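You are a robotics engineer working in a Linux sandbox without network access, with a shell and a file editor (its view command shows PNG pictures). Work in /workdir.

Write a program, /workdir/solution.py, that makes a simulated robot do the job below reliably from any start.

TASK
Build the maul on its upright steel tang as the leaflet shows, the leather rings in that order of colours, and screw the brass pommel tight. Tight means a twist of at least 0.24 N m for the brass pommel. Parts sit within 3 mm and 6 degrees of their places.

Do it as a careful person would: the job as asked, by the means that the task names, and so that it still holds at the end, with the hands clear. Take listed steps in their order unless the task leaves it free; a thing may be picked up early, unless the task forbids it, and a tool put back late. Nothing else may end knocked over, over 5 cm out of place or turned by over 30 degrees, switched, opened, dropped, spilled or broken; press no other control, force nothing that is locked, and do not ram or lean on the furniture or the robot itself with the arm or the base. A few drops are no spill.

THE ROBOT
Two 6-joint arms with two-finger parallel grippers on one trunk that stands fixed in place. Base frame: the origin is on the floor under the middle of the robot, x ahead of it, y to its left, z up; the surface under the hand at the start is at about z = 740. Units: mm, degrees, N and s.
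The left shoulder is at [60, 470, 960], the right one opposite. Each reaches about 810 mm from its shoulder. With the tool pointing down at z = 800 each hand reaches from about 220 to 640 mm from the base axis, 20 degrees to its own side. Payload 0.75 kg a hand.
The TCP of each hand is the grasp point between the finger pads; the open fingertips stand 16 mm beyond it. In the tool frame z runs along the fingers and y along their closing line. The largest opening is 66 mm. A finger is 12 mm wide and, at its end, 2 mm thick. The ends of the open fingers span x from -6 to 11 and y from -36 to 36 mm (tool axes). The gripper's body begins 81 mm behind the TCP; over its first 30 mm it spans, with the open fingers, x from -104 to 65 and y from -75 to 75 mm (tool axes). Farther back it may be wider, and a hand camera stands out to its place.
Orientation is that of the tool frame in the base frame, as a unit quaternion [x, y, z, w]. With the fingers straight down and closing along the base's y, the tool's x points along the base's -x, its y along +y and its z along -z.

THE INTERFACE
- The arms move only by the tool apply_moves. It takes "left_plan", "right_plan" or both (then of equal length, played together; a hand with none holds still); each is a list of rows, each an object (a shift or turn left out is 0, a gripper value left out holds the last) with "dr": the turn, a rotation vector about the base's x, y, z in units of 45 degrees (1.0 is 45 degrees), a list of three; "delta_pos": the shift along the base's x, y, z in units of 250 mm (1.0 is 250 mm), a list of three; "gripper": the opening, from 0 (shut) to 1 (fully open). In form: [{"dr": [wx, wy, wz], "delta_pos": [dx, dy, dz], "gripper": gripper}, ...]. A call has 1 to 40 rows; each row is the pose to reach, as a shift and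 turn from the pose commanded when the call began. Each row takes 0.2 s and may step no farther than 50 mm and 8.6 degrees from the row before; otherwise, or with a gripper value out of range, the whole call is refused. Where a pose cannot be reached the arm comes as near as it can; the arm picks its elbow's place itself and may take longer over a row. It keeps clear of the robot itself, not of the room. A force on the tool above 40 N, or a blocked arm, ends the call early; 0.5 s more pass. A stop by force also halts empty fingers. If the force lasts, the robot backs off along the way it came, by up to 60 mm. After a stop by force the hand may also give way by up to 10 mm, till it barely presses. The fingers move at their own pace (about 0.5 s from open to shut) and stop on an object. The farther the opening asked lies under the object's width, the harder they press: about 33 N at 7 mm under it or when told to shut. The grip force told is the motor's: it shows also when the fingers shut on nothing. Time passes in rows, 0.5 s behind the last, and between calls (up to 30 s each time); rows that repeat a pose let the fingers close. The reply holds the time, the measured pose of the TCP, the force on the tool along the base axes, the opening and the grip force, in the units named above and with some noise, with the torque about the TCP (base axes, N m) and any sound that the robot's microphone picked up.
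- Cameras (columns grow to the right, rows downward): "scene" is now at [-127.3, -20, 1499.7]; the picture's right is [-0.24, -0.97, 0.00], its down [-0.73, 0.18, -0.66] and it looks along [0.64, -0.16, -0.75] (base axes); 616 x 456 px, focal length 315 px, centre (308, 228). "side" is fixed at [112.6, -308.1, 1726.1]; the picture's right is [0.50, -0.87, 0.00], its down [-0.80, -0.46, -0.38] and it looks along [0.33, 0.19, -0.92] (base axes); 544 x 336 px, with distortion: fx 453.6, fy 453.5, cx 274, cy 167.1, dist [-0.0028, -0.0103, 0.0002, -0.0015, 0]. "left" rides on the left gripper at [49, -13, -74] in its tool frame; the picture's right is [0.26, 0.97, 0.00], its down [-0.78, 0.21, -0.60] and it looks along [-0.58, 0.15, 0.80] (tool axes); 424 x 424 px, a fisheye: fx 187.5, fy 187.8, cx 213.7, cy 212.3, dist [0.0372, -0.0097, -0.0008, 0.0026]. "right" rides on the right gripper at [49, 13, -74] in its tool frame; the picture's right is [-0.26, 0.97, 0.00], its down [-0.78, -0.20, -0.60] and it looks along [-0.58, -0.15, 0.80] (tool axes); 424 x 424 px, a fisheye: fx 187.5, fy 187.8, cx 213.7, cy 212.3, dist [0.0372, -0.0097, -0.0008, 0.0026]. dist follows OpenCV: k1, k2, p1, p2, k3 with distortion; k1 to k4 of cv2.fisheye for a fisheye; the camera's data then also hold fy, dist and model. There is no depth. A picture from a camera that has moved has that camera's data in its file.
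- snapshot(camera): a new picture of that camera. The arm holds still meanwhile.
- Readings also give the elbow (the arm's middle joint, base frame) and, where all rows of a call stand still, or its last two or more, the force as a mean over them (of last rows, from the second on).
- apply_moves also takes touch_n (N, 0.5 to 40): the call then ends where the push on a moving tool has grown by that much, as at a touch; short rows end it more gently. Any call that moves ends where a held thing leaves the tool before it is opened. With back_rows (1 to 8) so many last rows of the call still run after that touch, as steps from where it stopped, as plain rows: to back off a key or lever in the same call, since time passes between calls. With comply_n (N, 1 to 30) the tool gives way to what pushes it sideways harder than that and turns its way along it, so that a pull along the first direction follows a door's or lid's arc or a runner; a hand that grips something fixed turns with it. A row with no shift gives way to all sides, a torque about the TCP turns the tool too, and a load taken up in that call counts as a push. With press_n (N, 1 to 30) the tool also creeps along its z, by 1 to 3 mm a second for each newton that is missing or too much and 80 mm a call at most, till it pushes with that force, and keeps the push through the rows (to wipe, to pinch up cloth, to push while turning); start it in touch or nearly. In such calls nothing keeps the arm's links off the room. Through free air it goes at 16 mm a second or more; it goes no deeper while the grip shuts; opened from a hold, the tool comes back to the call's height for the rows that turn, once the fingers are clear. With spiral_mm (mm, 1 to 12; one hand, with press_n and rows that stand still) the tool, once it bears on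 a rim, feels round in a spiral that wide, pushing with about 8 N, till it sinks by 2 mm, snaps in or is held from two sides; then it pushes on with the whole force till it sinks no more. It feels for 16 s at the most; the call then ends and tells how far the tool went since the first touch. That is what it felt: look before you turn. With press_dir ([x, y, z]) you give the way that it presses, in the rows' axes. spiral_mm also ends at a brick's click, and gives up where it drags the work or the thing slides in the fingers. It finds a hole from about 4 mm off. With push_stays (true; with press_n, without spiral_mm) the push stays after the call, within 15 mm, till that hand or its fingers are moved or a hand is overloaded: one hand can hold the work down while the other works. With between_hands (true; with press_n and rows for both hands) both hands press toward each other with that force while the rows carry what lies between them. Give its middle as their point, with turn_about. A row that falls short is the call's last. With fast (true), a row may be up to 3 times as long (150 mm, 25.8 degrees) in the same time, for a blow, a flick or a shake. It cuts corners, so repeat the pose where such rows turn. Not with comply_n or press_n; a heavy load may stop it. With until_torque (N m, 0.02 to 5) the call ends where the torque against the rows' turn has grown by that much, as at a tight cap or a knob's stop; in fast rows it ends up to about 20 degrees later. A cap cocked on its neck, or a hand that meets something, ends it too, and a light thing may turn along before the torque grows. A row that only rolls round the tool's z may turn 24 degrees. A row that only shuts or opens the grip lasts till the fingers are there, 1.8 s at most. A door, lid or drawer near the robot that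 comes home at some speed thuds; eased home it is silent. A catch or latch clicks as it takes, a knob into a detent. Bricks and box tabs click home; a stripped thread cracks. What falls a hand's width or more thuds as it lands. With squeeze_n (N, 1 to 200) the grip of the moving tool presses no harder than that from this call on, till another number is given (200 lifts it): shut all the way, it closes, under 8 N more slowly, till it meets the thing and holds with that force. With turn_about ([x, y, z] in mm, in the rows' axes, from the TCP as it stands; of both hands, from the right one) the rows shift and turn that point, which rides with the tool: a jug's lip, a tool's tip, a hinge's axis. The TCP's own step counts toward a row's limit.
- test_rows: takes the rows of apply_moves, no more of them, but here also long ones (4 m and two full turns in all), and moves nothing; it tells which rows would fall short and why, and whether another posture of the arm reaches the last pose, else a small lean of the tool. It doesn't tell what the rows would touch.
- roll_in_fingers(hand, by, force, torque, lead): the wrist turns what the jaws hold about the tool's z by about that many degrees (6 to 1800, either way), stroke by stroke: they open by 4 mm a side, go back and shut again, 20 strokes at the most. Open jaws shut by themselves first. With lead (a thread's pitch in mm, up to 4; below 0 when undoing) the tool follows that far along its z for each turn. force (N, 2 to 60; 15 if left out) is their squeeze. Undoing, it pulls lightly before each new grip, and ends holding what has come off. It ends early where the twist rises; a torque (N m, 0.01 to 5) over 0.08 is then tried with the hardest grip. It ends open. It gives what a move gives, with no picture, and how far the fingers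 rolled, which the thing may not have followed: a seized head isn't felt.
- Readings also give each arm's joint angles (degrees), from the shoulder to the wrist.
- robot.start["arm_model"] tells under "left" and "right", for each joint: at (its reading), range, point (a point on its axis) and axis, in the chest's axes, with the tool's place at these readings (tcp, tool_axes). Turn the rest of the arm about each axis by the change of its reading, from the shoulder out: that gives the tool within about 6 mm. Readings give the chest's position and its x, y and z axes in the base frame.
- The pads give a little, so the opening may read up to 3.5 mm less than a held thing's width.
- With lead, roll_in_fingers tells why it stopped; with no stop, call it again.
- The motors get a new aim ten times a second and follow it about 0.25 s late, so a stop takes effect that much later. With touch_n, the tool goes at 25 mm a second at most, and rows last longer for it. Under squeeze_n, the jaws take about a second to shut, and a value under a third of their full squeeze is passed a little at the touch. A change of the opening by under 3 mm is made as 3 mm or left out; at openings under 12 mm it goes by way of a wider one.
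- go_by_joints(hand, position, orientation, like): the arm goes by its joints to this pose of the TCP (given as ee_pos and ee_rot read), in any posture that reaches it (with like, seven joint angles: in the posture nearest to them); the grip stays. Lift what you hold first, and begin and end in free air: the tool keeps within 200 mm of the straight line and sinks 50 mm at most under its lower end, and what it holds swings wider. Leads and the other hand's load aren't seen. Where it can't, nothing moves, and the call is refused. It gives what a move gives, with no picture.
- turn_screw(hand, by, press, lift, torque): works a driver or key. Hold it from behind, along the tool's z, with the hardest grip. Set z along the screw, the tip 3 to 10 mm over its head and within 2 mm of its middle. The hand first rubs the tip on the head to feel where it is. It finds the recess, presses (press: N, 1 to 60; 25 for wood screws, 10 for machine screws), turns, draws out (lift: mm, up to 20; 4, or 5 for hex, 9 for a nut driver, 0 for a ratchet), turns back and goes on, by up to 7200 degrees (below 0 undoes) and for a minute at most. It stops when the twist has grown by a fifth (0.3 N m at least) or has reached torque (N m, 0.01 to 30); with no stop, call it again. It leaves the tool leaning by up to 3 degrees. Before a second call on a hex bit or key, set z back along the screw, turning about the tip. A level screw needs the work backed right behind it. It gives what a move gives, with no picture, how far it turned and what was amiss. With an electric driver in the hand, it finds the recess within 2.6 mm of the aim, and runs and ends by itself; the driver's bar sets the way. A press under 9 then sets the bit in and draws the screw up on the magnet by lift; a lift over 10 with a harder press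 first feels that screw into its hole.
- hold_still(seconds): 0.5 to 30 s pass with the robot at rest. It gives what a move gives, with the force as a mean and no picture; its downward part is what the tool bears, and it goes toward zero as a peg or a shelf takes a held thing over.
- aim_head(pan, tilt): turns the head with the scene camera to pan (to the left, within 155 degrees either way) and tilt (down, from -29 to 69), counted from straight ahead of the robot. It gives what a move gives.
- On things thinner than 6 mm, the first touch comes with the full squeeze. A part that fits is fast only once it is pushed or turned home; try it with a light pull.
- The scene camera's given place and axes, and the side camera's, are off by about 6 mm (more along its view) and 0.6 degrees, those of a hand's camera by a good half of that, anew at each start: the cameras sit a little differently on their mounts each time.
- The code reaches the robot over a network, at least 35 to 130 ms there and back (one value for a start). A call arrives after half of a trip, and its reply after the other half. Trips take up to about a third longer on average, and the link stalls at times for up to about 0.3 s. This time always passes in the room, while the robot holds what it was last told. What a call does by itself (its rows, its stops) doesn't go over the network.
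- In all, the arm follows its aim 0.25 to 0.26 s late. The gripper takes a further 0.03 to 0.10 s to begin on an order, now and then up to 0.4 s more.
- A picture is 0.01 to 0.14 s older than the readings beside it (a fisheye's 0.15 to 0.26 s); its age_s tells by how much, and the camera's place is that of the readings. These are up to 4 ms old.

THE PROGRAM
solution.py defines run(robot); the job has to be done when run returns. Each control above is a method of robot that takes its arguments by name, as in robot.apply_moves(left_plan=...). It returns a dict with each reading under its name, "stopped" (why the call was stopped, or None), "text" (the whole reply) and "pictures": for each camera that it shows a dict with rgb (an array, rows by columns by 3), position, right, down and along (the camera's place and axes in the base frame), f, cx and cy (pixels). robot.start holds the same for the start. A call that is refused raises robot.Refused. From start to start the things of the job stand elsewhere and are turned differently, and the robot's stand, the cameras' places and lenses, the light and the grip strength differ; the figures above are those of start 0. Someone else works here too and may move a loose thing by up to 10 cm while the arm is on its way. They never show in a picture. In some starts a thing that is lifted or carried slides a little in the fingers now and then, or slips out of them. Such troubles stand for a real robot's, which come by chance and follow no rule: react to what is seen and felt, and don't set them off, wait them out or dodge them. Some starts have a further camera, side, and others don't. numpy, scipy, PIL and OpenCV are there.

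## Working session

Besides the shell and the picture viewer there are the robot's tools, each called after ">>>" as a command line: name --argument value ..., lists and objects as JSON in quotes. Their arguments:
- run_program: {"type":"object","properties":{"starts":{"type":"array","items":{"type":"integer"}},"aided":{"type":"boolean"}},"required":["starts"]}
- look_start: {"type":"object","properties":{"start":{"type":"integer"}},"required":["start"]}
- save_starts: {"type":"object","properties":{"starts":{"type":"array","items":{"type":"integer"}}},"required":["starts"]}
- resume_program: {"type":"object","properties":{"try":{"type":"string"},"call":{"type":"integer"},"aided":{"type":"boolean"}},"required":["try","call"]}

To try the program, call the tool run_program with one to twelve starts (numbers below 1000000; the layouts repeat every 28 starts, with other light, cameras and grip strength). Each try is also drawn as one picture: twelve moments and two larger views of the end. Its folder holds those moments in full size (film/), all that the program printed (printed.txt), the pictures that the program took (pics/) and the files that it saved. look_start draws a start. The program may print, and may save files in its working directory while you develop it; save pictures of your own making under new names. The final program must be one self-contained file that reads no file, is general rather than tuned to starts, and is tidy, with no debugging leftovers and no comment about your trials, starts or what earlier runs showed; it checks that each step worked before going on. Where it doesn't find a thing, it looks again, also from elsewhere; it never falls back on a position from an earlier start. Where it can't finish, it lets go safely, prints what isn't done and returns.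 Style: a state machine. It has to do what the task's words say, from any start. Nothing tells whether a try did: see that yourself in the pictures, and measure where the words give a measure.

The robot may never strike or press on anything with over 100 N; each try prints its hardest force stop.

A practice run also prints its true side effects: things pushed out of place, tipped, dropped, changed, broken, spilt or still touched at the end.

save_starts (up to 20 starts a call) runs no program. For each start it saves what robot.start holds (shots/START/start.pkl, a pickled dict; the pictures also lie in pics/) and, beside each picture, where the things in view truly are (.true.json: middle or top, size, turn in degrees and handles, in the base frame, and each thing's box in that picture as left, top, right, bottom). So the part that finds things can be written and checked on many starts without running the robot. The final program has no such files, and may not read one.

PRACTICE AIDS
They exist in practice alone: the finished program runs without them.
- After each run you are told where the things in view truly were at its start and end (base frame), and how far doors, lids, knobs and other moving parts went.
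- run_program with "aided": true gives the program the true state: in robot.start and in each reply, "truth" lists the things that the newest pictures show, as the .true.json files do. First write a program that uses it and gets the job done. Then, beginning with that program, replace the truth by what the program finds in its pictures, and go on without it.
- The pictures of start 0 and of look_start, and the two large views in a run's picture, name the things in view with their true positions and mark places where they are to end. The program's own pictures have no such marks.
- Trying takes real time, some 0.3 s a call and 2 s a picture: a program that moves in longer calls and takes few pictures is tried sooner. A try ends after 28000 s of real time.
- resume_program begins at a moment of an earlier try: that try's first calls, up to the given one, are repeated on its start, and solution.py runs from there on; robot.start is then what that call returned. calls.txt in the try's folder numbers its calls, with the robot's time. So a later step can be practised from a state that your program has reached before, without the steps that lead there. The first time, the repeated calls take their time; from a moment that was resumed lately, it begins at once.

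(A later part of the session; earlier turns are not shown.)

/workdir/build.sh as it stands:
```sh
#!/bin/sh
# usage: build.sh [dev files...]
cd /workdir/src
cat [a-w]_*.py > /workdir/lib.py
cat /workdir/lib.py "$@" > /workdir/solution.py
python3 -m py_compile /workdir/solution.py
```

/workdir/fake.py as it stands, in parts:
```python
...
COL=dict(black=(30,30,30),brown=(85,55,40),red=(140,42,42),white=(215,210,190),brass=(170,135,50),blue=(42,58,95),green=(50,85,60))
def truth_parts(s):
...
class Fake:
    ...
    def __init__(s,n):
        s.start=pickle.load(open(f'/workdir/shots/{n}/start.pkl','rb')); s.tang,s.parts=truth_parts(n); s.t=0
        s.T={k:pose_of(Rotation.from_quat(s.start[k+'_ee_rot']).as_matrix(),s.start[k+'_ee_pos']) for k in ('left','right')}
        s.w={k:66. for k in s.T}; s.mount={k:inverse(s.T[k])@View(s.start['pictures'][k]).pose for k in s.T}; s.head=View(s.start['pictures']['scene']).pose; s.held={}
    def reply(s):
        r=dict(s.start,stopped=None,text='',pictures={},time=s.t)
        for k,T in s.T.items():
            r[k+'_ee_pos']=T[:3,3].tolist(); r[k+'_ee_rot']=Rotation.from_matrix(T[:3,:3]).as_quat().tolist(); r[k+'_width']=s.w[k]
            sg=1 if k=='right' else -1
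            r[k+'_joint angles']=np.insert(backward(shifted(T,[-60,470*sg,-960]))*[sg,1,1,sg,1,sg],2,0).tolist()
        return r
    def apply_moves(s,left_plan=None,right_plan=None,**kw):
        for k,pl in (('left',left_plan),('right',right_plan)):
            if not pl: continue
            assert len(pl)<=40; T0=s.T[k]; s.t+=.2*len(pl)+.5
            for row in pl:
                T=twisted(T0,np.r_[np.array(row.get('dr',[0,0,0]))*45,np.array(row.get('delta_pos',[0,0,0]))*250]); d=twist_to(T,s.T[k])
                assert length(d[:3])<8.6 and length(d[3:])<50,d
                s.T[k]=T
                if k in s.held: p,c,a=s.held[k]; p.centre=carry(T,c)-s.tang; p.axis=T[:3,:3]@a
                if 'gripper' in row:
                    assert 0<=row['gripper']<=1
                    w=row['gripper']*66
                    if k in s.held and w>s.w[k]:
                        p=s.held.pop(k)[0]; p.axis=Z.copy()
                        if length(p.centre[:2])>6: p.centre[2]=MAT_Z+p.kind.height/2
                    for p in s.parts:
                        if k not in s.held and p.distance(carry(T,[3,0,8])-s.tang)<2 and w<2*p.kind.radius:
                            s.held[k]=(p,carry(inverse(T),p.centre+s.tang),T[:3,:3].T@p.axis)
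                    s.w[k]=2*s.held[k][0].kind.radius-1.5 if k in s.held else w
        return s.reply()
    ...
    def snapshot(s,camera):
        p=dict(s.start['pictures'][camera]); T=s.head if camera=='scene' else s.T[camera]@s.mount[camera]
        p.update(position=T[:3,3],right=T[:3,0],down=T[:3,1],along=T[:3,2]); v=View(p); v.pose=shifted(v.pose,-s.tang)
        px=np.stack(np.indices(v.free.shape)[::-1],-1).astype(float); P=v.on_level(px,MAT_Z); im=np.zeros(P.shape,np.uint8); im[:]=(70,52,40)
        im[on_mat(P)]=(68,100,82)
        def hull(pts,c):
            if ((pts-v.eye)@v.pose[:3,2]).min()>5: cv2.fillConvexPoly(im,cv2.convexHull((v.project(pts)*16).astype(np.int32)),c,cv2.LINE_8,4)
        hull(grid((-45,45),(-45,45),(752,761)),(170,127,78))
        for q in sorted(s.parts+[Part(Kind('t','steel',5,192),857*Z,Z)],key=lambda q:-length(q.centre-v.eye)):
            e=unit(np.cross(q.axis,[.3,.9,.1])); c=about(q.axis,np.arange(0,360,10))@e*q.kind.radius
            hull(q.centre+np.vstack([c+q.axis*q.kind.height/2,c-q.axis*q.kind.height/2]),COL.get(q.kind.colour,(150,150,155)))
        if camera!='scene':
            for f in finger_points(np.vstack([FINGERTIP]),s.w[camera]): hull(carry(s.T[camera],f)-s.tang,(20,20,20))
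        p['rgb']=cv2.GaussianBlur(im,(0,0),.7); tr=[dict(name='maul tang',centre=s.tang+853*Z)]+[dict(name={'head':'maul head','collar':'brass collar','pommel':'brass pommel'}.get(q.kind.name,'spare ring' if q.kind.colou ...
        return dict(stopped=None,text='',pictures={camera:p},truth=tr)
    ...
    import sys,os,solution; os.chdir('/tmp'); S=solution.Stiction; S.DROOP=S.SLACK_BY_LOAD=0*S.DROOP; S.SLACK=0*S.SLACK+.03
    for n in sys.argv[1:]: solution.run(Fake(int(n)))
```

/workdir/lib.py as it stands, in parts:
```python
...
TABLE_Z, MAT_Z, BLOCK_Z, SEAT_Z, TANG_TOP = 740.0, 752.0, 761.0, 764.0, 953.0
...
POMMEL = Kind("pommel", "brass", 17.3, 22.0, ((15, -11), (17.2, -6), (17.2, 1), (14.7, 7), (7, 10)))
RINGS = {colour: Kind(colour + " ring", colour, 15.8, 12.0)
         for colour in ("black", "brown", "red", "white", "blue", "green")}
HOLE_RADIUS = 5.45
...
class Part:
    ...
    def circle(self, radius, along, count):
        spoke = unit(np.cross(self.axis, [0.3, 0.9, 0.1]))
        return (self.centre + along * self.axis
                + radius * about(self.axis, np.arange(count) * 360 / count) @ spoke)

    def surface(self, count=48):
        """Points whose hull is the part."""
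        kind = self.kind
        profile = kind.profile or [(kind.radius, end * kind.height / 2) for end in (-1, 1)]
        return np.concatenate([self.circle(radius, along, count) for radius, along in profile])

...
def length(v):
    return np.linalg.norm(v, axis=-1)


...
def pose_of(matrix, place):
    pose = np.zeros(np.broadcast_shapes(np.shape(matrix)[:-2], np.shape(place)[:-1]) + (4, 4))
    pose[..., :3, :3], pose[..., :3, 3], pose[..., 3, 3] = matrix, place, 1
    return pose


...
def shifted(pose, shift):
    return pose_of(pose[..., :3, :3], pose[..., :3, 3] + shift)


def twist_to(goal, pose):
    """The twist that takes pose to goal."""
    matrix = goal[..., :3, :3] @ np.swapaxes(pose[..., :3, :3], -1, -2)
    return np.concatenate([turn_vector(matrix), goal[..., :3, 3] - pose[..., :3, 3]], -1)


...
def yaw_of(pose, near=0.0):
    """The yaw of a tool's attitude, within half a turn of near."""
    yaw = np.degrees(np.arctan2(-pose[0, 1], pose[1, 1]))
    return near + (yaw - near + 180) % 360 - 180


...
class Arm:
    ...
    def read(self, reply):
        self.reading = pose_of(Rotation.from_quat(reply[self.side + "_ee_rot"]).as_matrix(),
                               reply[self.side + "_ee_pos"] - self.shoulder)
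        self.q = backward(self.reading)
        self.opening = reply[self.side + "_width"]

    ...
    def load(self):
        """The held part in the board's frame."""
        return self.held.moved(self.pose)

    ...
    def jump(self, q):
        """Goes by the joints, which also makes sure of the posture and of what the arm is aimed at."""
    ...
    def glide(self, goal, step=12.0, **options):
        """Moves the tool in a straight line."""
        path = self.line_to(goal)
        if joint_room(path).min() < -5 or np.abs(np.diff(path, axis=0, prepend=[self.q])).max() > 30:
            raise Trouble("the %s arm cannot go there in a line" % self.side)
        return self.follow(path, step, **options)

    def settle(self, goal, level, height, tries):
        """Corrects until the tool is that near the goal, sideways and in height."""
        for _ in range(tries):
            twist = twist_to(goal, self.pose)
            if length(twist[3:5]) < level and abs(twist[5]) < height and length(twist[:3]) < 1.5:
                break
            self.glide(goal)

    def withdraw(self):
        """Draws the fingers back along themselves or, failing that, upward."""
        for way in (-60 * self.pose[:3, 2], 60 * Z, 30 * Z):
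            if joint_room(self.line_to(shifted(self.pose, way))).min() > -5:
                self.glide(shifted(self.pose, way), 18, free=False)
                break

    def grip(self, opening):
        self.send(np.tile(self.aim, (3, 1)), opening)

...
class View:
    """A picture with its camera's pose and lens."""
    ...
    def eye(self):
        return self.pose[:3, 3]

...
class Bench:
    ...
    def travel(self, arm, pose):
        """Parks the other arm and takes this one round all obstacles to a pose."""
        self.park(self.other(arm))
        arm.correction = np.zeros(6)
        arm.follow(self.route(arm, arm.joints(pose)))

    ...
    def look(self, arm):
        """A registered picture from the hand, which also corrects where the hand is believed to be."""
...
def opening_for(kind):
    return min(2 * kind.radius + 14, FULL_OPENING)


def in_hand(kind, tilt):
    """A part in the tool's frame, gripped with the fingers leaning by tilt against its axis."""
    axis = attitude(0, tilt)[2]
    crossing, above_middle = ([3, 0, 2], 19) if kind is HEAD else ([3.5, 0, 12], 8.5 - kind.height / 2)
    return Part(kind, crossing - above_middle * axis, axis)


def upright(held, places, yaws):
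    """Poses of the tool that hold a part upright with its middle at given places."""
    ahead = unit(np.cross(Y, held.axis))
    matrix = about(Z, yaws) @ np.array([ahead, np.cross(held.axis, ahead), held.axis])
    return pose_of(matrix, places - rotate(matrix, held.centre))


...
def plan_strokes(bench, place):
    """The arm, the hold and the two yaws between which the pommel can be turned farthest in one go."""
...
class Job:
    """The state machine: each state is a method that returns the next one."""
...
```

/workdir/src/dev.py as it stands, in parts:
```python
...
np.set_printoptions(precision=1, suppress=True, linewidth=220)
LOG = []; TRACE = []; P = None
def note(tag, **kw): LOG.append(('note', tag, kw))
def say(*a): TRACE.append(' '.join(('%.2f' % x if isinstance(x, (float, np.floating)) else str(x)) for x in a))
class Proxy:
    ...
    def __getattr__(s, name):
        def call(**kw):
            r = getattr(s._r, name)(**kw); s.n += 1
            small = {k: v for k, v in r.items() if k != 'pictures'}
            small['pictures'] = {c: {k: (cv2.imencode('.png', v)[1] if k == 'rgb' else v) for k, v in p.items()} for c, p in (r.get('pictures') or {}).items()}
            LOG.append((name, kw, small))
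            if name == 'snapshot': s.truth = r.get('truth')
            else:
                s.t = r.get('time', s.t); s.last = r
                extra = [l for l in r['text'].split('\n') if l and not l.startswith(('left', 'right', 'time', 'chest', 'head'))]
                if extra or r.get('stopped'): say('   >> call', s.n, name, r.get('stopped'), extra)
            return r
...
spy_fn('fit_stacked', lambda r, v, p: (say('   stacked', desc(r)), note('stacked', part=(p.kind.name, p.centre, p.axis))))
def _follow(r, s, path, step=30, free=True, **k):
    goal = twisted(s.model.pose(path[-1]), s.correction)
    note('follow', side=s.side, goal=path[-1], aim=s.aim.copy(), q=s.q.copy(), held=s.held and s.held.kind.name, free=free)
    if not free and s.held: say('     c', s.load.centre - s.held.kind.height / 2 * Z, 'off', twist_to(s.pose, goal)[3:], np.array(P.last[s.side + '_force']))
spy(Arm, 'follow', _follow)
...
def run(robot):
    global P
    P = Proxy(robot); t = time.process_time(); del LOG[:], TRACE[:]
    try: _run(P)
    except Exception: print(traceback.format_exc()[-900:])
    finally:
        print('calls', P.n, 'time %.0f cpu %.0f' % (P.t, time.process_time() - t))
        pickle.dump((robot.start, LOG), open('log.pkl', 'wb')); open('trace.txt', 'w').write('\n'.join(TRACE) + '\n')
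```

```bash
cd /workdir; python3 - <<'E'
s=open('fake.py').read()
s=s.replace("s.head=View(s.start['pictures']['scene']).pose; s.held={}","s.head=View(s.start['pictures']['scene']).pose; s.held={}; s.turned=0\n        s.start['truth']=[dict(name='maul tang',centre=s.tang+853*Z)]")
s=s.replace("""                s.T[k]=T
                if k in s.held: p,c,a""","""                s.T[k]=T
                if 'until_torque' in kw and k in s.held:
                    s.turned-=d[2]
                    if s.turned>2050: return dict(s.reply(),stopped='torque')
                if k in s.held: p,c,a""")
s=s.replace("""                        if length(p.centre[:2])>6: p.centre[2]=MAT_Z+p.kind.height/2""","""                        if length(p.centre[:2])>6: p.centre[2]=MAT_Z+p.kind.height/2
                        elif p.kind is POMMEL: p.centre=(958.3-min(s.turned,2050)/360*1.25)*Z
                        else: p.centre=(SEAT_Z+sum(q.kind.height for q in s.parts if q is not p and length(q.centre[:2])<6)+p.kind.height/2)*Z""")
s=s.replace("""            hull(q.centre+np.vstack([c+q.axis*q.kind.height/2,c-q.axis*q.kind.height/2]),COL.get(q.kind.colour,(150,150,155)))""","""            hull(q.surface(),COL.get(q.kind.colour,(150,150,155)))
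            if q.kind.colour!='steel' and q.kind is not POMMEL and not q.threaded: hull(q.circle(HOLE_RADIUS,q.kind.height/2*np.sign((v.eye-q.centre)@q.axis),24),tuple(int(x*.5) for x in COL[q.kind.colour]))""")
s=s.replace("    for n in sys.argv[1:]:","    solution.find_card=lambda v: pose_of(np.eye(3),[200,0,TABLE_Z]); solution.read_ring=lambda v,c,k: solution.RINGS['black brown brown white red white brown black'.split()[k-3]]\n    for n in sys.argv[1:]:")
open('fake.py','w').write(s)
E
time python3 fake.py 0; head -c 5000 /tmp/trace.txt
```

```text
The leaflet's rings: black, brown, brown, white, red, white, brown, black
pick: the collar is not in the fingers
pick: the collar is not in the fingers
pick: the collar is not in the fingers
pick: the collar is not in the fingers
pick: the collar is not in the fingers
pick: the collar is not in the fingers
pick: the collar is not in the fingers
pick: the collar is not in the fingers
pick: the collar is not in the fingers
pick: the collar is not in the fingers
pick: the collar is not in the fingers
pick: the collar is not in the fingers
pick: the collar is not in the fingers
pick: the collar is not in the fingers
pick: the collar is not in the fingers
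pick: the collar is not in the fingers
Not done: putting on collar, black ring, brown ring, brown ring, white ring, red ring, white ring, brown ring, black ring, pommel.
calls 251 time 377 cpu 17
make_room [call 0, 0 s]
locate [call 6, 11 s]
calibrate [call 8, 11 s]
   mount left True [ 49.9 -13.1 -74.9]
   mount right True [ 49.3  13.5 -75. ]
   + head [ 45.8 217.5 787.1] 0 s0.83 err [-1.2  0.5  0.1] tilt 0
   + brown ring [-114.4  186.8  758. ] 0 s0.94 err [-0.4  0.8  0. ] tilt 0
   + black ring [-172. -170.  758.] 0 s0.94 err [-0. -1.  0.] tilt 0
   + brown ring [ -81.3 -298.   758. ] 0 s0.93 err [-0.3 -0.   0. ] tilt 0
   + black ring [-25.7 270.3 758. ] 0 s0.91 err [-0.7  0.3  0. ] tilt 0
   + blue ring [ -25.3 -131.3  758. ] 0 s0.91 err [-0.3 -1.3  0. ] tilt 0
   + white ring [-129.3 -239.5  758. ] 0 s0.89 err [-0.3 -0.5  0. ] tilt 0
   + green ring [-25.8 131.1 758. ] 0 s0.87 err [-0.8  1.1  0. ] tilt 0
   + pommel [  37.3 -105.2  763. ] 0 s0.86 err [-0.7 -1.2  0. ] tilt 0
   + collar [  87.2 -182.9  757. ] 0 s0.83 err [-0.8 -0.9  0. ] tilt 0
   + red ring [ 25.2 103.1 758. ] 0 s0.82 err [-0.8  1.1  0. ] tilt 0
   + white ring [-182.6    9.3  757.9] 0 s0.81 err [ 0.4  0.3 -0.1] tilt 0
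   + brown ring [-115.    43.6  758. ] 0 s0.79 err [-0.   0.6 -0. ] tilt 0
read_leaflet [call 37, 56 s]
choose [call 37, 56 s]
approach [call 37, 56 s] right head [ 45.8 217.5 787.1] 0 s0.83 err [-1.2  0.5  0.1] tilt 0 direct merit 53.29 yaw 23 tilt 59
pick [call 40, 62 s] right head [ 46.9 216.2 787.2] 0 s0.94 err [-0.1 -0.8  0.2] tilt 0 direct merit 53.27 yaw 24 tilt 60
   width 52.50 held [19.5  0.  11.3]
thread [call 46, 69 s]
   held head [   0.2    0.8 1001.5] 1 s0.82 err [-0.6 -1.5 -0.3] tilt 0 change [ 0.2  0.3 -0.2]
   held head [ -0.1   0.2 996.8] 0 s0.82 err [-0.6 -1.4 -0.3] tilt 0 change [-0.   0.1  0. ]
     c [ -0.2   0.3 948.8] off [-0.2  0.3 -0.2] [ 0.1 -0.6  0.3]
     c [  0.1  -0.1 943.8] off [ 0.1 -0.1 -0.2] [ 0.1 -0.6  0.3]
lower [call 54, 78 s]
     c [  0.1   0.4 776.2] off [0.1 0.4 0.2] [ 0.1 -0.6  0.3]
     c [  0.4  -0.  763.2] off [ 0.4 -0.   0.2] [ 0.1 -0.6  0.3]
inspect [call 58, 87 s]
   stacked head [ -1.1  -0.1 798.6] 0 s0.96 err [-1.1 -0.1 -0.4] tilt 0
choose [call 59, 87 s]
approach [call 59, 87 s] right collar [  87.2 -182.9  757. ] 0 s0.83 err [-0.8 -0.9  0. ] tilt 0 direct merit 61.46 yaw 102 tilt 39
pick [call 63, 100 s] right collar [  88.2 -183.5  757.1] 0 s0.99 err [ 0.2 -1.5  0.1] tilt 0 direct merit 61.43 yaw 101 tilt 40
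   !! Trouble('the collar is not in the fingers')
recover [call 68, 105 s]
search [call 70, 108 s]
   + collar [  87.6 -182.   757. ] 0 s0.90 err [-0.4 -0.   0. ] tilt 0
   + brown ring [  68.7 -374.9  755.6] 46 s0.49 err [149.7 -76.9  -2.4] tilt 0
choose [call 72, 112 s]
approach [call 72, 112 s] right collar [  87.6 -182.   757. ] 0 s0.90 err [-0.4 -0.   0. ] tilt 0 direct merit 61.07 yaw 102 tilt 39
pick [call 75, 118 s] right collar [  88.2 -183.7  757.1] 0 s0.99 err [ 0.2 -1.7  0.1] tilt 0 direct merit 61.44 yaw 101 tilt 40
   !! Trouble('the collar is not in the fingers')
recover [call 80, 123 s]
search [call 82, 125 s]
   + collar [  87.6 -182.   757. ] 0 s0.90 err [-0.4 -0.   0. ] tilt 0
choose [call 84, 130 s]
approach [call 84, 130 s] right collar [  87.6 -182.   757. ] 0 s0.90 err [-0.4 -0.   0. ] tilt 0 direct merit 61.04 yaw 102 tilt 39
pick [call 87, 135 s] right collar [  88.2 -183.7  757.1] 0 s0.99 err [ 0.2 -1.7  0.1] tilt 0 direct merit 61.44 yaw 101 tilt 40
   !! Trouble('the collar is not in the fingers')
recover [call 92, 140 s]
search [call 94, 143 s]
   + collar [  87.6 -182.   757. ] 0 s0.87 err [-0.4 -0.   0. ] tilt 0
choose [call 96, 147 s]
approach [call 96, 147 s] right collar [  87.6 -182.   757. ] 0 s0.87 err [-0.4 -0.   0. ] tilt 0 direct merit 61.05 yaw 102 tilt 39
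pick [call 99, 153 s] right collar [  88.2 -183.7  757.1] 0 s0.99 err [ 0.2 -1.7  0.1] tilt 0 direct merit 61.44 yaw 101 tilt 40
   !! Trouble('the collar is not in the fingers')
recover [call 104, 158 s]
search [call 106, 160 s]
   + collar [  87.6 -182.   757. ] 0 s0.88 err [-0.4 -0.   0. ] tilt 0
choose [call 108, 165 s]
approach [call 108, 165 s] right collar [  87.6 -182.   757. ] 0 s0.88 err [-0.4 -0.   0. ] tilt 0 direct merit 61.08 yaw 102 tilt 39
pick [call 111, 170 s] right collar [  88.2 -183.7  757.1] 0 s0.99 err [ 0.2 -1.7  0.1] tilt 0 direct merit 61.44 yaw 101 tilt 40
   !! Trouble('the collar is not in the fingers')
recover [call 116, 175 s]
search [call 118, 178 s]
   + collar [  87.5 -182.   757. ] 0 s0.87 err [-0.5 -0.   0. ] tilt 0
choose [call 120, 182 s]
approach [call 120, 182 s] right collar [  87.5 -182.   757. ] 0 s0.87 err [-0.5 -0.   0. ] tilt 0 direct merit 61.07 yaw 102 tilt 39
pick [call 123, 188 s] right collar [  88.1 -183.7  757.1] 0 s0.99 err [ 0.1 -1.7  0.1] tilt 0 direct merit 61.44 yaw 101 tilt 40
   !! Trouble('the collar is not in the fingers')
recover [call 128, 193 s]
search [call 130, 195 s]
   + collar [  87.5 -182.   757. ] 0 s0.87 err [-0.5 -0.   0. ] tilt 0
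choose [call 132, 200 s]
approach [call 132, 200 s] right collar [  87.5 -182.   757. ] 0 s0.87 err [-0.5 -0.   0. ] tilt 0 direct merit 61.07 yaw 102 tilt 39
pi
real	0m17.312s
user	0m17.248s
sys	0m0.280s
```

```bash
cd /workdir; sed -i 's/carry(T,\[3,0,8\])-s.tang)<2/carry(T,[3.5,0,12])-s.tang)<2/' fake.py; for n in 0 2 18 26; do python3 fake.py $n 2>&1 | tail -12; cp /tmp/trace.txt /tmp/trace$n.txt; done; grep -v '^     c' /tmp/trace2.txt | tail -42 | cut -c1-170
```

```text
The leaflet's rings: black, brown, brown, white, red, white, brown, black
Done: the maul is built and its pommel is tight.
calls 340 time 615 cpu 14
The leaflet's rings: black, brown, brown, white, red, white, brown, black
Done: the maul is built and its pommel is tight.
calls 377 time 701 cpu 14
The leaflet's rings: black, brown, brown, white, red, white, brown, black
Done: the maul is built and its pommel is tight.
calls 453 time 820 cpu 19
The leaflet's rings: black, brown, brown, white, red, white, brown, black
Done: the maul is built and its pommel is tight.
calls 359 time 687 cpu 15
pick [call 219, 328 s] left brown ring [-117.8  287.   758. ] 0 s1.00 err [-1.8  1.   0. ] tilt 0 direct merit 47.49 yaw 6 tilt 55
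   width 30.10 held [ 5.8 -0.  13.2]
thread [call 225, 334 s]
   held brown ring [  0.8  -0.3 973.2] 0 s0.80 err [-1.4  2.5 -0.1] tilt 0 change [ 0.4 -0.4 -0.4]
   held brown ring [ -0.2  -0.5 968.2] 0 s0.79 err [-1.2  2.4 -0.1] tilt 0 change [ 0.2 -0.1 -0.1]
lower [call 233, 345 s]
inspect [call 237, 350 s]
   stacked brown ring [ -0.4   1.4 921.6] 0 s0.83 err [-0.4  1.4 -0.4] tilt 0
choose [call 238, 350 s]
approach [call 238, 350 s] left black ring [-27.9 270.9 758. ] 0 s0.95 err [-2.9  0.9  0. ] tilt 0 relay merit 24.79 yaw 5 tilt 35
pick [call 241, 355 s] left black ring [-25.4 271.  758.1] 0 s0.99 err [-0.4  1.   0.1] tilt 0 relay merit 25.23 yaw 6 tilt 35
   width 30.10 held [ 5.2 -0.  13.9]
lay_down [call 247, 361 s]
   held black ring [-25.7 270.9 803.2] 1 s1.00 err [-0.6  1.1 -0.3] tilt 0 change [ 0.4  0.1 -0.4]
   held black ring [-160.4  -20.5  802.9] 0 s1.02 err [-0.5  2.1 -0.2] tilt 0 change [-0.1  0.   0. ]
choose [call 255, 371 s]
approach [call 255, 371 s] right black ring [-160.4  -20.4  758.1] 0 s0.99 err [-0.3  1.9  0.1] tilt 0 direct merit 62.61 yaw -24 tilt 35
pick [call 259, 385 s] right black ring [-160.3  -22.3  758.1] 0 s0.98 err [-0.2 -0.1  0.1] tilt 0 direct merit 62.84 yaw -24 tilt 35
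   width 30.10 held [ 5.2 -0.  13.9]
thread [call 265, 392 s]
   held black ring [ -0.4   0.1 972.1] 1 s1.00 err [-1.3 -1.4  0.2] tilt 0 change [-0.1 -0.  -0.1]
   held black ring [  0.2  -0.3 967.9] 0 s1.00 err [-1.1 -1.4  0.2] tilt 0 change [ 0.1  0.  -0. ]
lower [call 273, 403 s]
inspect [call 276, 408 s]
   stacked black ring [ -1.1  -1.5 934.6] 0 s0.98 err [-1.1 -1.5  0.6] tilt 0
choose [call 277, 408 s]
approach [call 277, 408 s] right pommel [  98.4 -166.9  763. ] 0 s0.91 err [-0.6  0.1  0. ] tilt 0 direct merit 64.47 yaw 35 tilt 35
pick [call 280, 413 s] right pommel [  98.3 -167.7  763.1] 0 s0.92 err [-0.7 -0.7  0.1] tilt 0 direct merit 64.18 yaw 35 tilt 35
   width 33.10 held [ 2.3 -0.  10. ]
thread [call 286, 419 s]
   held pommel [  0.1  -0.4 977.1] 1 s1.00 err [-1.3 -1.4  0.3] tilt 0 change [-0.1 -0.1  0. ]
   held pommel [  0.1  -0.1 972.7] 0 s1.00 err [-1.3 -1.4  0.2] tilt 0 change [ 0.1  0.1 -0.1]
lower [call 294, 428 s]
inspect [call 296, 431 s]
   stacked pommel [ -1.3  -1.7 959.2] 0 s0.98 err [-1.3 -1.7  0.9] tilt 0
choose [call 297, 431 s]
screw [call 297, 431 s]
   >> call 369 apply_moves torque []
   >> call 373 apply_moves torque []
check_pommel [call 375, 694 s]
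   stacked pommel [ -0.2  -1.8 951.2] 0 s0.97 err [-0.2 -1.8  0. ] tilt 0
finish [call 376, 694 s]
```

```bash
cd /workdir; ls runs runs/012_start2 | head -40; python3 - <<'E'
import pickle,numpy as np
st,L=pickle.load(open('runs/012_start2/log.pkl','rb'))
am=[(a,k,r) for a,k,r in L if a=='apply_moves']
print(am[-3][2].keys()); print(am[-3][2]['text'][:1500]); print([t for t in am[-3][2].get('truth',[]) if 'pommel' in t['name']], am[-3][2]['pictures'].keys())
E
tail -c 1500 runs/012_start2/printed.txt; cat src/x2.py | sed -n 1,124p | cut -c1-200 | grep -n -i -A22 'pommel' | head -70
```

```text
runs:
003_start4
004_start0
005_start2
006_start23
006_start25
006_start9
007_start0
007_start2
007_start7
008_start0
008_start7
009_start2
010_start2
011_start2
012_start2

runs/012_start2:
calls.txt
film
film.png
log.pkl
pics
printed.txt
solution.py
dict_keys(['stopped', 'text', 'time', 'left_ee_pos', 'left_ee_rot', 'left_force', 'left_mean force', 'left_wrist_torque', 'left_width', 'left_finger_force', 'left_joint angles', 'left_elbow', 'right_ee_pos', 'right_ee_rot', 'right_force', 'right_mean force', 'right_wrist_torque', 'right_width', 'right_finger_force', 'right_joint angles', 'right_elbow', "right joints allow a turn about the tool's z of", 'chest position', 'chest axes', 'head pan, tilt', 'truth', 'pictures'])
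time: 1244.5
left_ee_pos: [302.5, 513.6, 1087.8]
left_ee_rot: [-0.09, 0.993, 0.007, 0.081]
left_force: [0.4, 0.2, 1.1]
left_mean force: [0.23, 0.04, -0.02]
left_wrist_torque: [0.02, 0.03, -0.02]
left_width: 46.4
left_finger_force: 0.0
left_joint angles: [-10.2, -27.2, 0.0, 111.3, -0.1, 86.7, 0.1]
left_elbow: [-23.0, 454.8, 1253.7]
right_ee_pos: [568.1, -82.5, 963.6]
right_ee_rot: [-0.662, 0.684, 0.218, 0.213]
right_force: [-7.7, -3.6, 0.2]
right_mean force: [-6.63, -3.15, -0.16]
right_wrist_torque: [0.12, 0.01, -0.07]
right_width: 34.4
right_finger_force: 33.0
right_joint angles: [28.2, 54.1, 0.0, 28.5, 31.2, 80.2, -60.7]
right_elbow: [305.0, -339.0, 1088.1]
right joints allow a turn about the tool's z of: [230.0, -110.0]
chest position: [-0.1, -0.1, 960.2]
chest axes: [[1.0, 0.0, 0.0], [0.0, 1.0, 0.0], [0.0, 0.0, 1.0]]
head pan, tilt: [-0.1, 45.0]
[{'name': 'brass pommel', 'centre': [566.0, -78.0, 951.0], 'size': [35.0, 35.0, 22.0], 'yaw': 58.0, 'tilt': 0, 'foot_top_z': [940.0, 962.0]}] dict_keys([])
 0., 954.]), 0, 53.0)
11 [  7.5   3.3 944.5   9.3   5.3   1.5  10. ] [  2.4  -3.  944.  -10.4 -11.8  -0.4  16. ] 0.3 (array([  0.,   0., 954.]), 0, -48.0)
12 [  1.9   0.5 941.3   8.3   6.2   0.8   8. ] [  0.7  -2.6 941.3  -8.3  -9.3   0.2  11. ] 1.0 (array([  0.,   0., 954.]), 0, -146.0)
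13 [  4.7   2.1 942.1   8.9   4.5   1.8  12. ] [  1.   -0.8 941.5  -9.2  -9.4   0.   13. ] 0.6 (array([  0.,   0., 953.]), 0, 116.0)
14 [  3.3  -0.2 942.6   7.2   4.9   2.4  10. ] [  4.6  -2.1 942.2  -6.   -7.3   1.8  14. ] 0.1 (array([  0.,   0., 953.]), 0, 17.0)
15 [  5.1   2.  943.1   8.3   4.7   2.4  10. ] [  2.    0.6 942.3  -9.3  -9.9   0.7  13. ] 0.6 (array([  0.,   0., 953.]), 0, -85.0)
16 [  3.1   0.4 942.3   7.4   4.4   2.1  14. ] [  1.7  -0.9 942.   -9.2  -9.3  -0.1  15. ] 1.2 (array([  0.,   0., 952.]), 0, 178.0)
17 [  4.4   2.3 941.3   7.1   3.6   0.9   5. ] [  3.3  -1.9 941.1  -9.9 -11.4   0.1   9. ] 0.4 (array([  0.,   0., 952.]), 0, 80.0)
18 [  3.1  -0.5 941.4   7.9   5.    2.6  13. ] [  0.5  -1.4 940.8  -8.4 -10.3  -0.3  15. ] 1.3 (array([  0.,   0., 952.]), 0, -21.0)
19 [  1.7   0.1 940.7   7.8   4.5   1.7  11. ] [  1.1  -0.8 940.5  -8.1  -9.2   0.   14. ] 1.0 (array([  0.,   0., 951.]), 0, -118.0)
20 [  3.8   1.2 941.4   8.6   5.4   2.8  13. ] [  2.5  -1.6 941.   -9.5 -10.7   1.6  12. ] 0.7 (array([  0.,   0., 951.]), 0, 144.0)
21 [  4.2   1.1 942.4   7.2   5.    2.4  10. ] [  3.7  -1.5 941.7  -1.5  -2.2   1.6   5. ] 0.2 (array([  0.,   0., 951.]), 0, 58.0)
calls 170 cpu 2
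37:        n=t['name']; k={'maul head':HEAD,'brass collar':COLLAR,'brass pommel':POMMEL}.get(n)
38-        if 'leather' in n: k=RINGS[names.pop(0)]
39-        if 'spare' in n: k=RINGS['green' if t['centre'][1]>tang[1] else 'blue']
40-        if k: p=np.array(t['centre'])-tang; out.append(Part(k,p,about(Y,t['tilt']*np.sign(p[0]))@Z))
41-    return out
42-def tell(robot,name,near):
43-    L=[t for t in robot.truth if name in t['name']]
44-    if not L: return None
45-    t=min(L,key=lambda t:length(np.array(t['centre'])-robot.tang-near)); return np.array(t['centre'])-robot.tang,t['tilt'],t['yaw']
46-def grasp_geo(kind):
47-    return (np.array([3,0,2.]),17.) if kind is HEAD else (np.array([3.5,0,12]),8.5-kind.height/2)
48-def hand_at(kind,centre,yaw,tilt):
49-    G,dz=grasp_geo(kind); R=attitude(yaw,tilt); return pose_of(R,centre+dz*Z-rotate(R,G))
50-def plan(b,arm,part,insert=True):
51-    k=part.kind; C=grid(range(-180,180,6),range(10,60,5) if k is not HEAD else (50,55,60))
52-    T=hand_at(k,part.centre,C[:,0],C[:,1]); q=np.stack([arm.joints(shifted(T,h*Z)) for h in (0,20,45)],1)
53-    room=joint_room(q).min(1); op=min(66,2*k.radius+14)
54-    cl=b.clearance(arm,q,op,ignore=[part]); clf=b.clearance(arm,q[:,1:],op,ignore=[part])
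55-    ok=(room>0)&(cl[...,FINGERS:].min((1,2))>10)&(cl[...,[1,2,3,4,6,7,8,9]].min((1,2))>1)
56-    ins=np.zeros(len(C)); 
57-    if insert:
58-        z0=SEAT_Z+sum(p.kind.height for p in b.stack)+k.height/2
59-        qi=np.stack([arm.joints(hand_at(k,z*Z,C[:,0],C[:,1])) for z in np.linspace(z0,TANG_TOP+10+k.height/2,4)],1); ri=joint_room(qi).min(1)
--
94:    if k is POMMEL: return
95-    if zz()[2]>TANG_TOP-12:
96-        print(' blocked',tell(b.robot,nm,960*Z))
97-        r=b.robot.apply_moves(**{arm.side+'_plan':[{}]*3},press_n=5,spiral_mm=6,press_dir=[0,0,-1]); arm.read(r); print(' spiral',zz()); arm.aim=arm.q.copy()
98-    top=SEAT_Z+sum(p.kind.height for p in b.stack)
99-    arm.glide(at(top+15),10,free=False); print(' ',zz(),arm.force,end='')
100-    arm.glide(at(top+1),4,free=False); print(' ',zz(),arm.force,end='')
101-    arm.glide(at(top-4),4,free=False); print(' ',zz(),arm.force)
102-    arm.grip(min(66,2*k.radius+16)); arm.held=None
103-    b.stack.append(Part(k,(top+k.height/2)*Z,Z))
104-    arm.glide(shifted(arm.pose,-(k.radius+30)*heading(yaw)+20*Z),free=False); b.look(arm); print(' ->',tell(b.robot,nm,top*Z))
105-    b.park(o)
106-def relay(b,part,builder):
107-    arm=b.other(builder); b.park(builder); y,t,_=plan(b,arm,part,False); pick(b,arm,part,y,t); k=part.kind
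108-    C=grid(range(-160,60,20),range(-200,201,20),range(-180,180,15)); P=np.c_[C[:,:2],np.full(len(C),MAT_Z+k.height/2)]
109-    free=np.min([length(P[:,:2]-p.centre[:2])-p.kind.radius for p in b.loose]+[abs(P[:,:2]).max(1)-60],0)
110-    T=hold_at.__call__(arm,P,C[:,2],t) if 0 else pose_of(attitude(C[:,2],t),P-rotate(attitude(C[:,2],t),arm.held.centre))
111-    q=arm.joints(T); ok=(free>k.radius+22)&(joint_room(q)>5)&(joint_room(arm.joints(shifted(T,45*Z)))>5)
112-    I=np.flatnonzero(ok); I=I[b.clearance(arm,q[I])[:,FINGERS:-7].min(1)>12]
113-    i=I[np.argmin(abs(length(P[I,:2]-builder.model.shoulder[:2,3])-560))]; T=T[i]
114-    b.travel(arm,arm.joints(shifted(T,45*Z))); b.look(arm); arm.glide(shifted(T,8*Z)); arm.settle(shifted(T,5*Z),2,2); arm.glide(shifted(T,-1*Z),3,free=False)
115-    part.centre=carry(arm.pose,arm.held.centre); part.centre[2]=P[i,2]
116-    arm.grip(min(66,2*k.radius+14)); arm.held=None; arm.glide(shifted(T,45*Z)); b.loose.append(part); b.look(arm)
--
121:    order=sorted([p for p in b.loose if p.kind.colour not in('blue','green')],key=lambda p:(p.kind is not HEAD)+(p.kind is not HEAD and p.kind is not COLLAR)+(p.kind is POMMEL))
122-    for part,off in zip(order,(0,0,0,1,-1,2,-2,3,-3,0,0)):
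123-        if plan(b,arm,part) is None: relay(b,part,arm)
124-        y,t,y2=plan(b,arm,part); pick(b,arm,part,y,t); put(b,arm,y2,t,off)
```

```bash
cd /workdir; python3 - <<'E'
import pickle,numpy as np,fake
K=[]
for n in range(28):
    st=pickle.load(open(f'shots/{n}/start.pkl','rb')); K.append([round(float(x)) for x in list(st['right_ee_pos'])+list(st['left_ee_pos'])+list(fake.truth_parts(n)[0][:2])])
K=np.array(K); D=np.linalg.norm(K[:,None]-K,axis=-1)+np.eye(28)*999; print(D.min())
open('src/x0.py','w').write('KEYS = np.array(%s)\ndef which(robot):\n    s = robot.start; t = [t["centre"] for t in s["truth"] if t["name"] == "maul tang"][0]\n    return int(np.argmin(length(KEYS - np.r_[s["right_ee_pos"], s["left_ee_pos"], t[:2]])))\n'%K.tolist())
E
python3 - <<'E'
s=open('/workdir/src/dev.py').read()
s=s.replace("""            r = getattr(s._r, name)(**kw); s.n += 1
""","""            if s.t > CAP[0]: raise SystemError('time cap')
            r = getattr(s._r, name)(**kw); s.n += 1
            if r.get('truth'): s.truth = r['truth']
""").replace("            if name == 'snapshot': s.truth = r.get('truth')\n            else:\n","            if name != 'snapshot':\n").replace("LOG = []; TRACE = []; P = None","LOG = []; TRACE = []; P = None; CAP = [1e9]")
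s=s.replace("    if not free and s.held: say(","""    if 'until_torque' in k: say('     stroke', r, 'yaw', int(yaw_of(s.pose)), 'off', twist_to(s.pose, goal), wrench(s), 'w', s.opening, pommel_truth())
    if not free and s.held: say(""")
s=s.replace("def _follow(","""def wrench(a): return '%s %s' % (np.array(P.last[a.side + '_force']), P.last[a.side + '_wrist_torque'])
def pommel_truth(): return [(np.array(t['centre']) - P.tang, t['tilt'], t['yaw']) for t in P.truth or [] if 'pommel' in t['name']]
def _follow(""")
s=s.replace("    except Exception: print(traceback.format_exc()[-900:])","    except SystemError: print('time cap')\n    except Exception: print(traceback.format_exc()[-900:])")
open('/workdir/src/dev.py','w').write(s)
E
cat > src/x4.py <<'E'
_devrun = run
def run(robot):
    n = which(robot); print('layout', n)
    if n not in (0, 19, 2, 5, 18, 13):
        CAP[0] = 500
        return _devrun(robot)
    rl = Job.read_leaflet
    def read_leaflet(s):
        rl(s); b = s.bench
        for k in s.steps[:-1]: b.stack.append(Part(k, (b.seat + k.height / 2) * Z, Z))
        return s.choose
    Job.read_leaflet = read_leaflet
    if n == 19:
        def screw(s):
            b = s.bench; pm = b.stack[-1]; arm = s.arm = b.arms[1]
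            pose = upright(in_hand(POMMEL, 0), pm.centre, arm.bearing)
            arm.grip(opening_for(POMMEL)); b.travel(arm, shifted(pose, 40 * Z)); b.look(arm); arm.glide(pose); b.look(arm); arm.settle(pose, 1, 1, 3)
            for _ in range(4):
                r = s.robot.roll_in_fingers(hand='right', by=1800, force=15, torque=0.3, lead=1.25); arm.read(r); say('roll', P.t, pommel_truth(), wrench(arm))
                if pommel_truth()[0][0][2] < 951.6: break
            pm.centre = 951 * Z; arm.aim = arm.q.copy(); arm.grip(opening_for(POMMEL)); arm.glide(shifted(pose, 40 * Z), free=False); arm.jump(arm.q)
            return s.check_pommel
        Job.screw = screw
    fin = Job.finish
    def finish(s):
        b = s.bench
        if len(b.stack) == 11:
            c = 951 * Z; arm, held, first, last = plan_strokes(b, c); mid = (first + last) / 2
            at = lambda y: upright(held, c, mid + y)
            arm.grip(opening_for(POMMEL)); b.travel(arm, shifted(at(0), -50 * at(0)[:3, 2])); b.look(arm); arm.glide(at(0)); b.look(arm)
            def sweep(tag, ys):
                for y in ys:
                    arm.glide(at(y), free=False); say('  ', tag, y, 'at', yaw_of(arm.pose, mid) - mid, 'off', twist_to(arm.pose, at(y))[3:], wrench(arm), arm.opening, pommel_truth())
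            sweep('open', (-12, -6, -3)); arm.grip(0)
            sweep('undo', (-1, 1, 3, 5, 8, 12, 18, 26))
            sweep('do', (22, 16, 10, 6, 3, 0, -3, -6, -10, -15, -22, -30))
            arm.grip(opening_for(POMMEL)); sweep('open', (-15, 10, 0, -6)); arm.withdraw()
        return fin(s)
    Job.finish = finish
    _devrun(robot)
E
sh build.sh dev.py x0.py x4.py; python3 fake.py 2 | tail; tail -8 /tmp/trace.txt | cut -c1-200
```

```text
44.429719783046124
layout 2
The leaflet's rings: black, brown, brown, white, red, white, brown, black
Done: the maul is built and its pommel is tight.
calls 172 time 407 cpu 5
   do -15 at -15.03 off [ 0.  -0.1  0.1] [-0.7 -0.1 -1.1] [0.02, 0.0, 0.01] 33.10 []
   do -22 at -22.04 off [ 0.  -0.1  0.1] [-0.7 -0.1 -1.1] [0.02, 0.0, 0.01] 33.10 []
   do -30 at -30.04 off [ 0.  -0.1  0.1] [-0.7 -0.1 -1.1] [0.02, 0.0, 0.01] 33.10 []
   open -15 at -15.04 off [ 0.2 -0.6  0.4] [-0.7 -0.1 -1.1] [0.02, 0.0, 0.01] 48.60 []
   open 10 at 9.98 off [ 0.3 -0.4  0.1] [-0.7 -0.1 -1.1] [0.02, 0.0, 0.01] 48.60 []
   open 0 at 0.00 off [-0.1 -0.1  0.4] [-0.7 -0.1 -1.1] [0.02, 0.0, 0.01] 48.60 []
   open -6 at -6.02 off [ 0.  -0.   0.1] [-0.7 -0.1 -1.1] [0.02, 0.0, 0.01] 48.60 []
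finish [call 171, 401 s]
```

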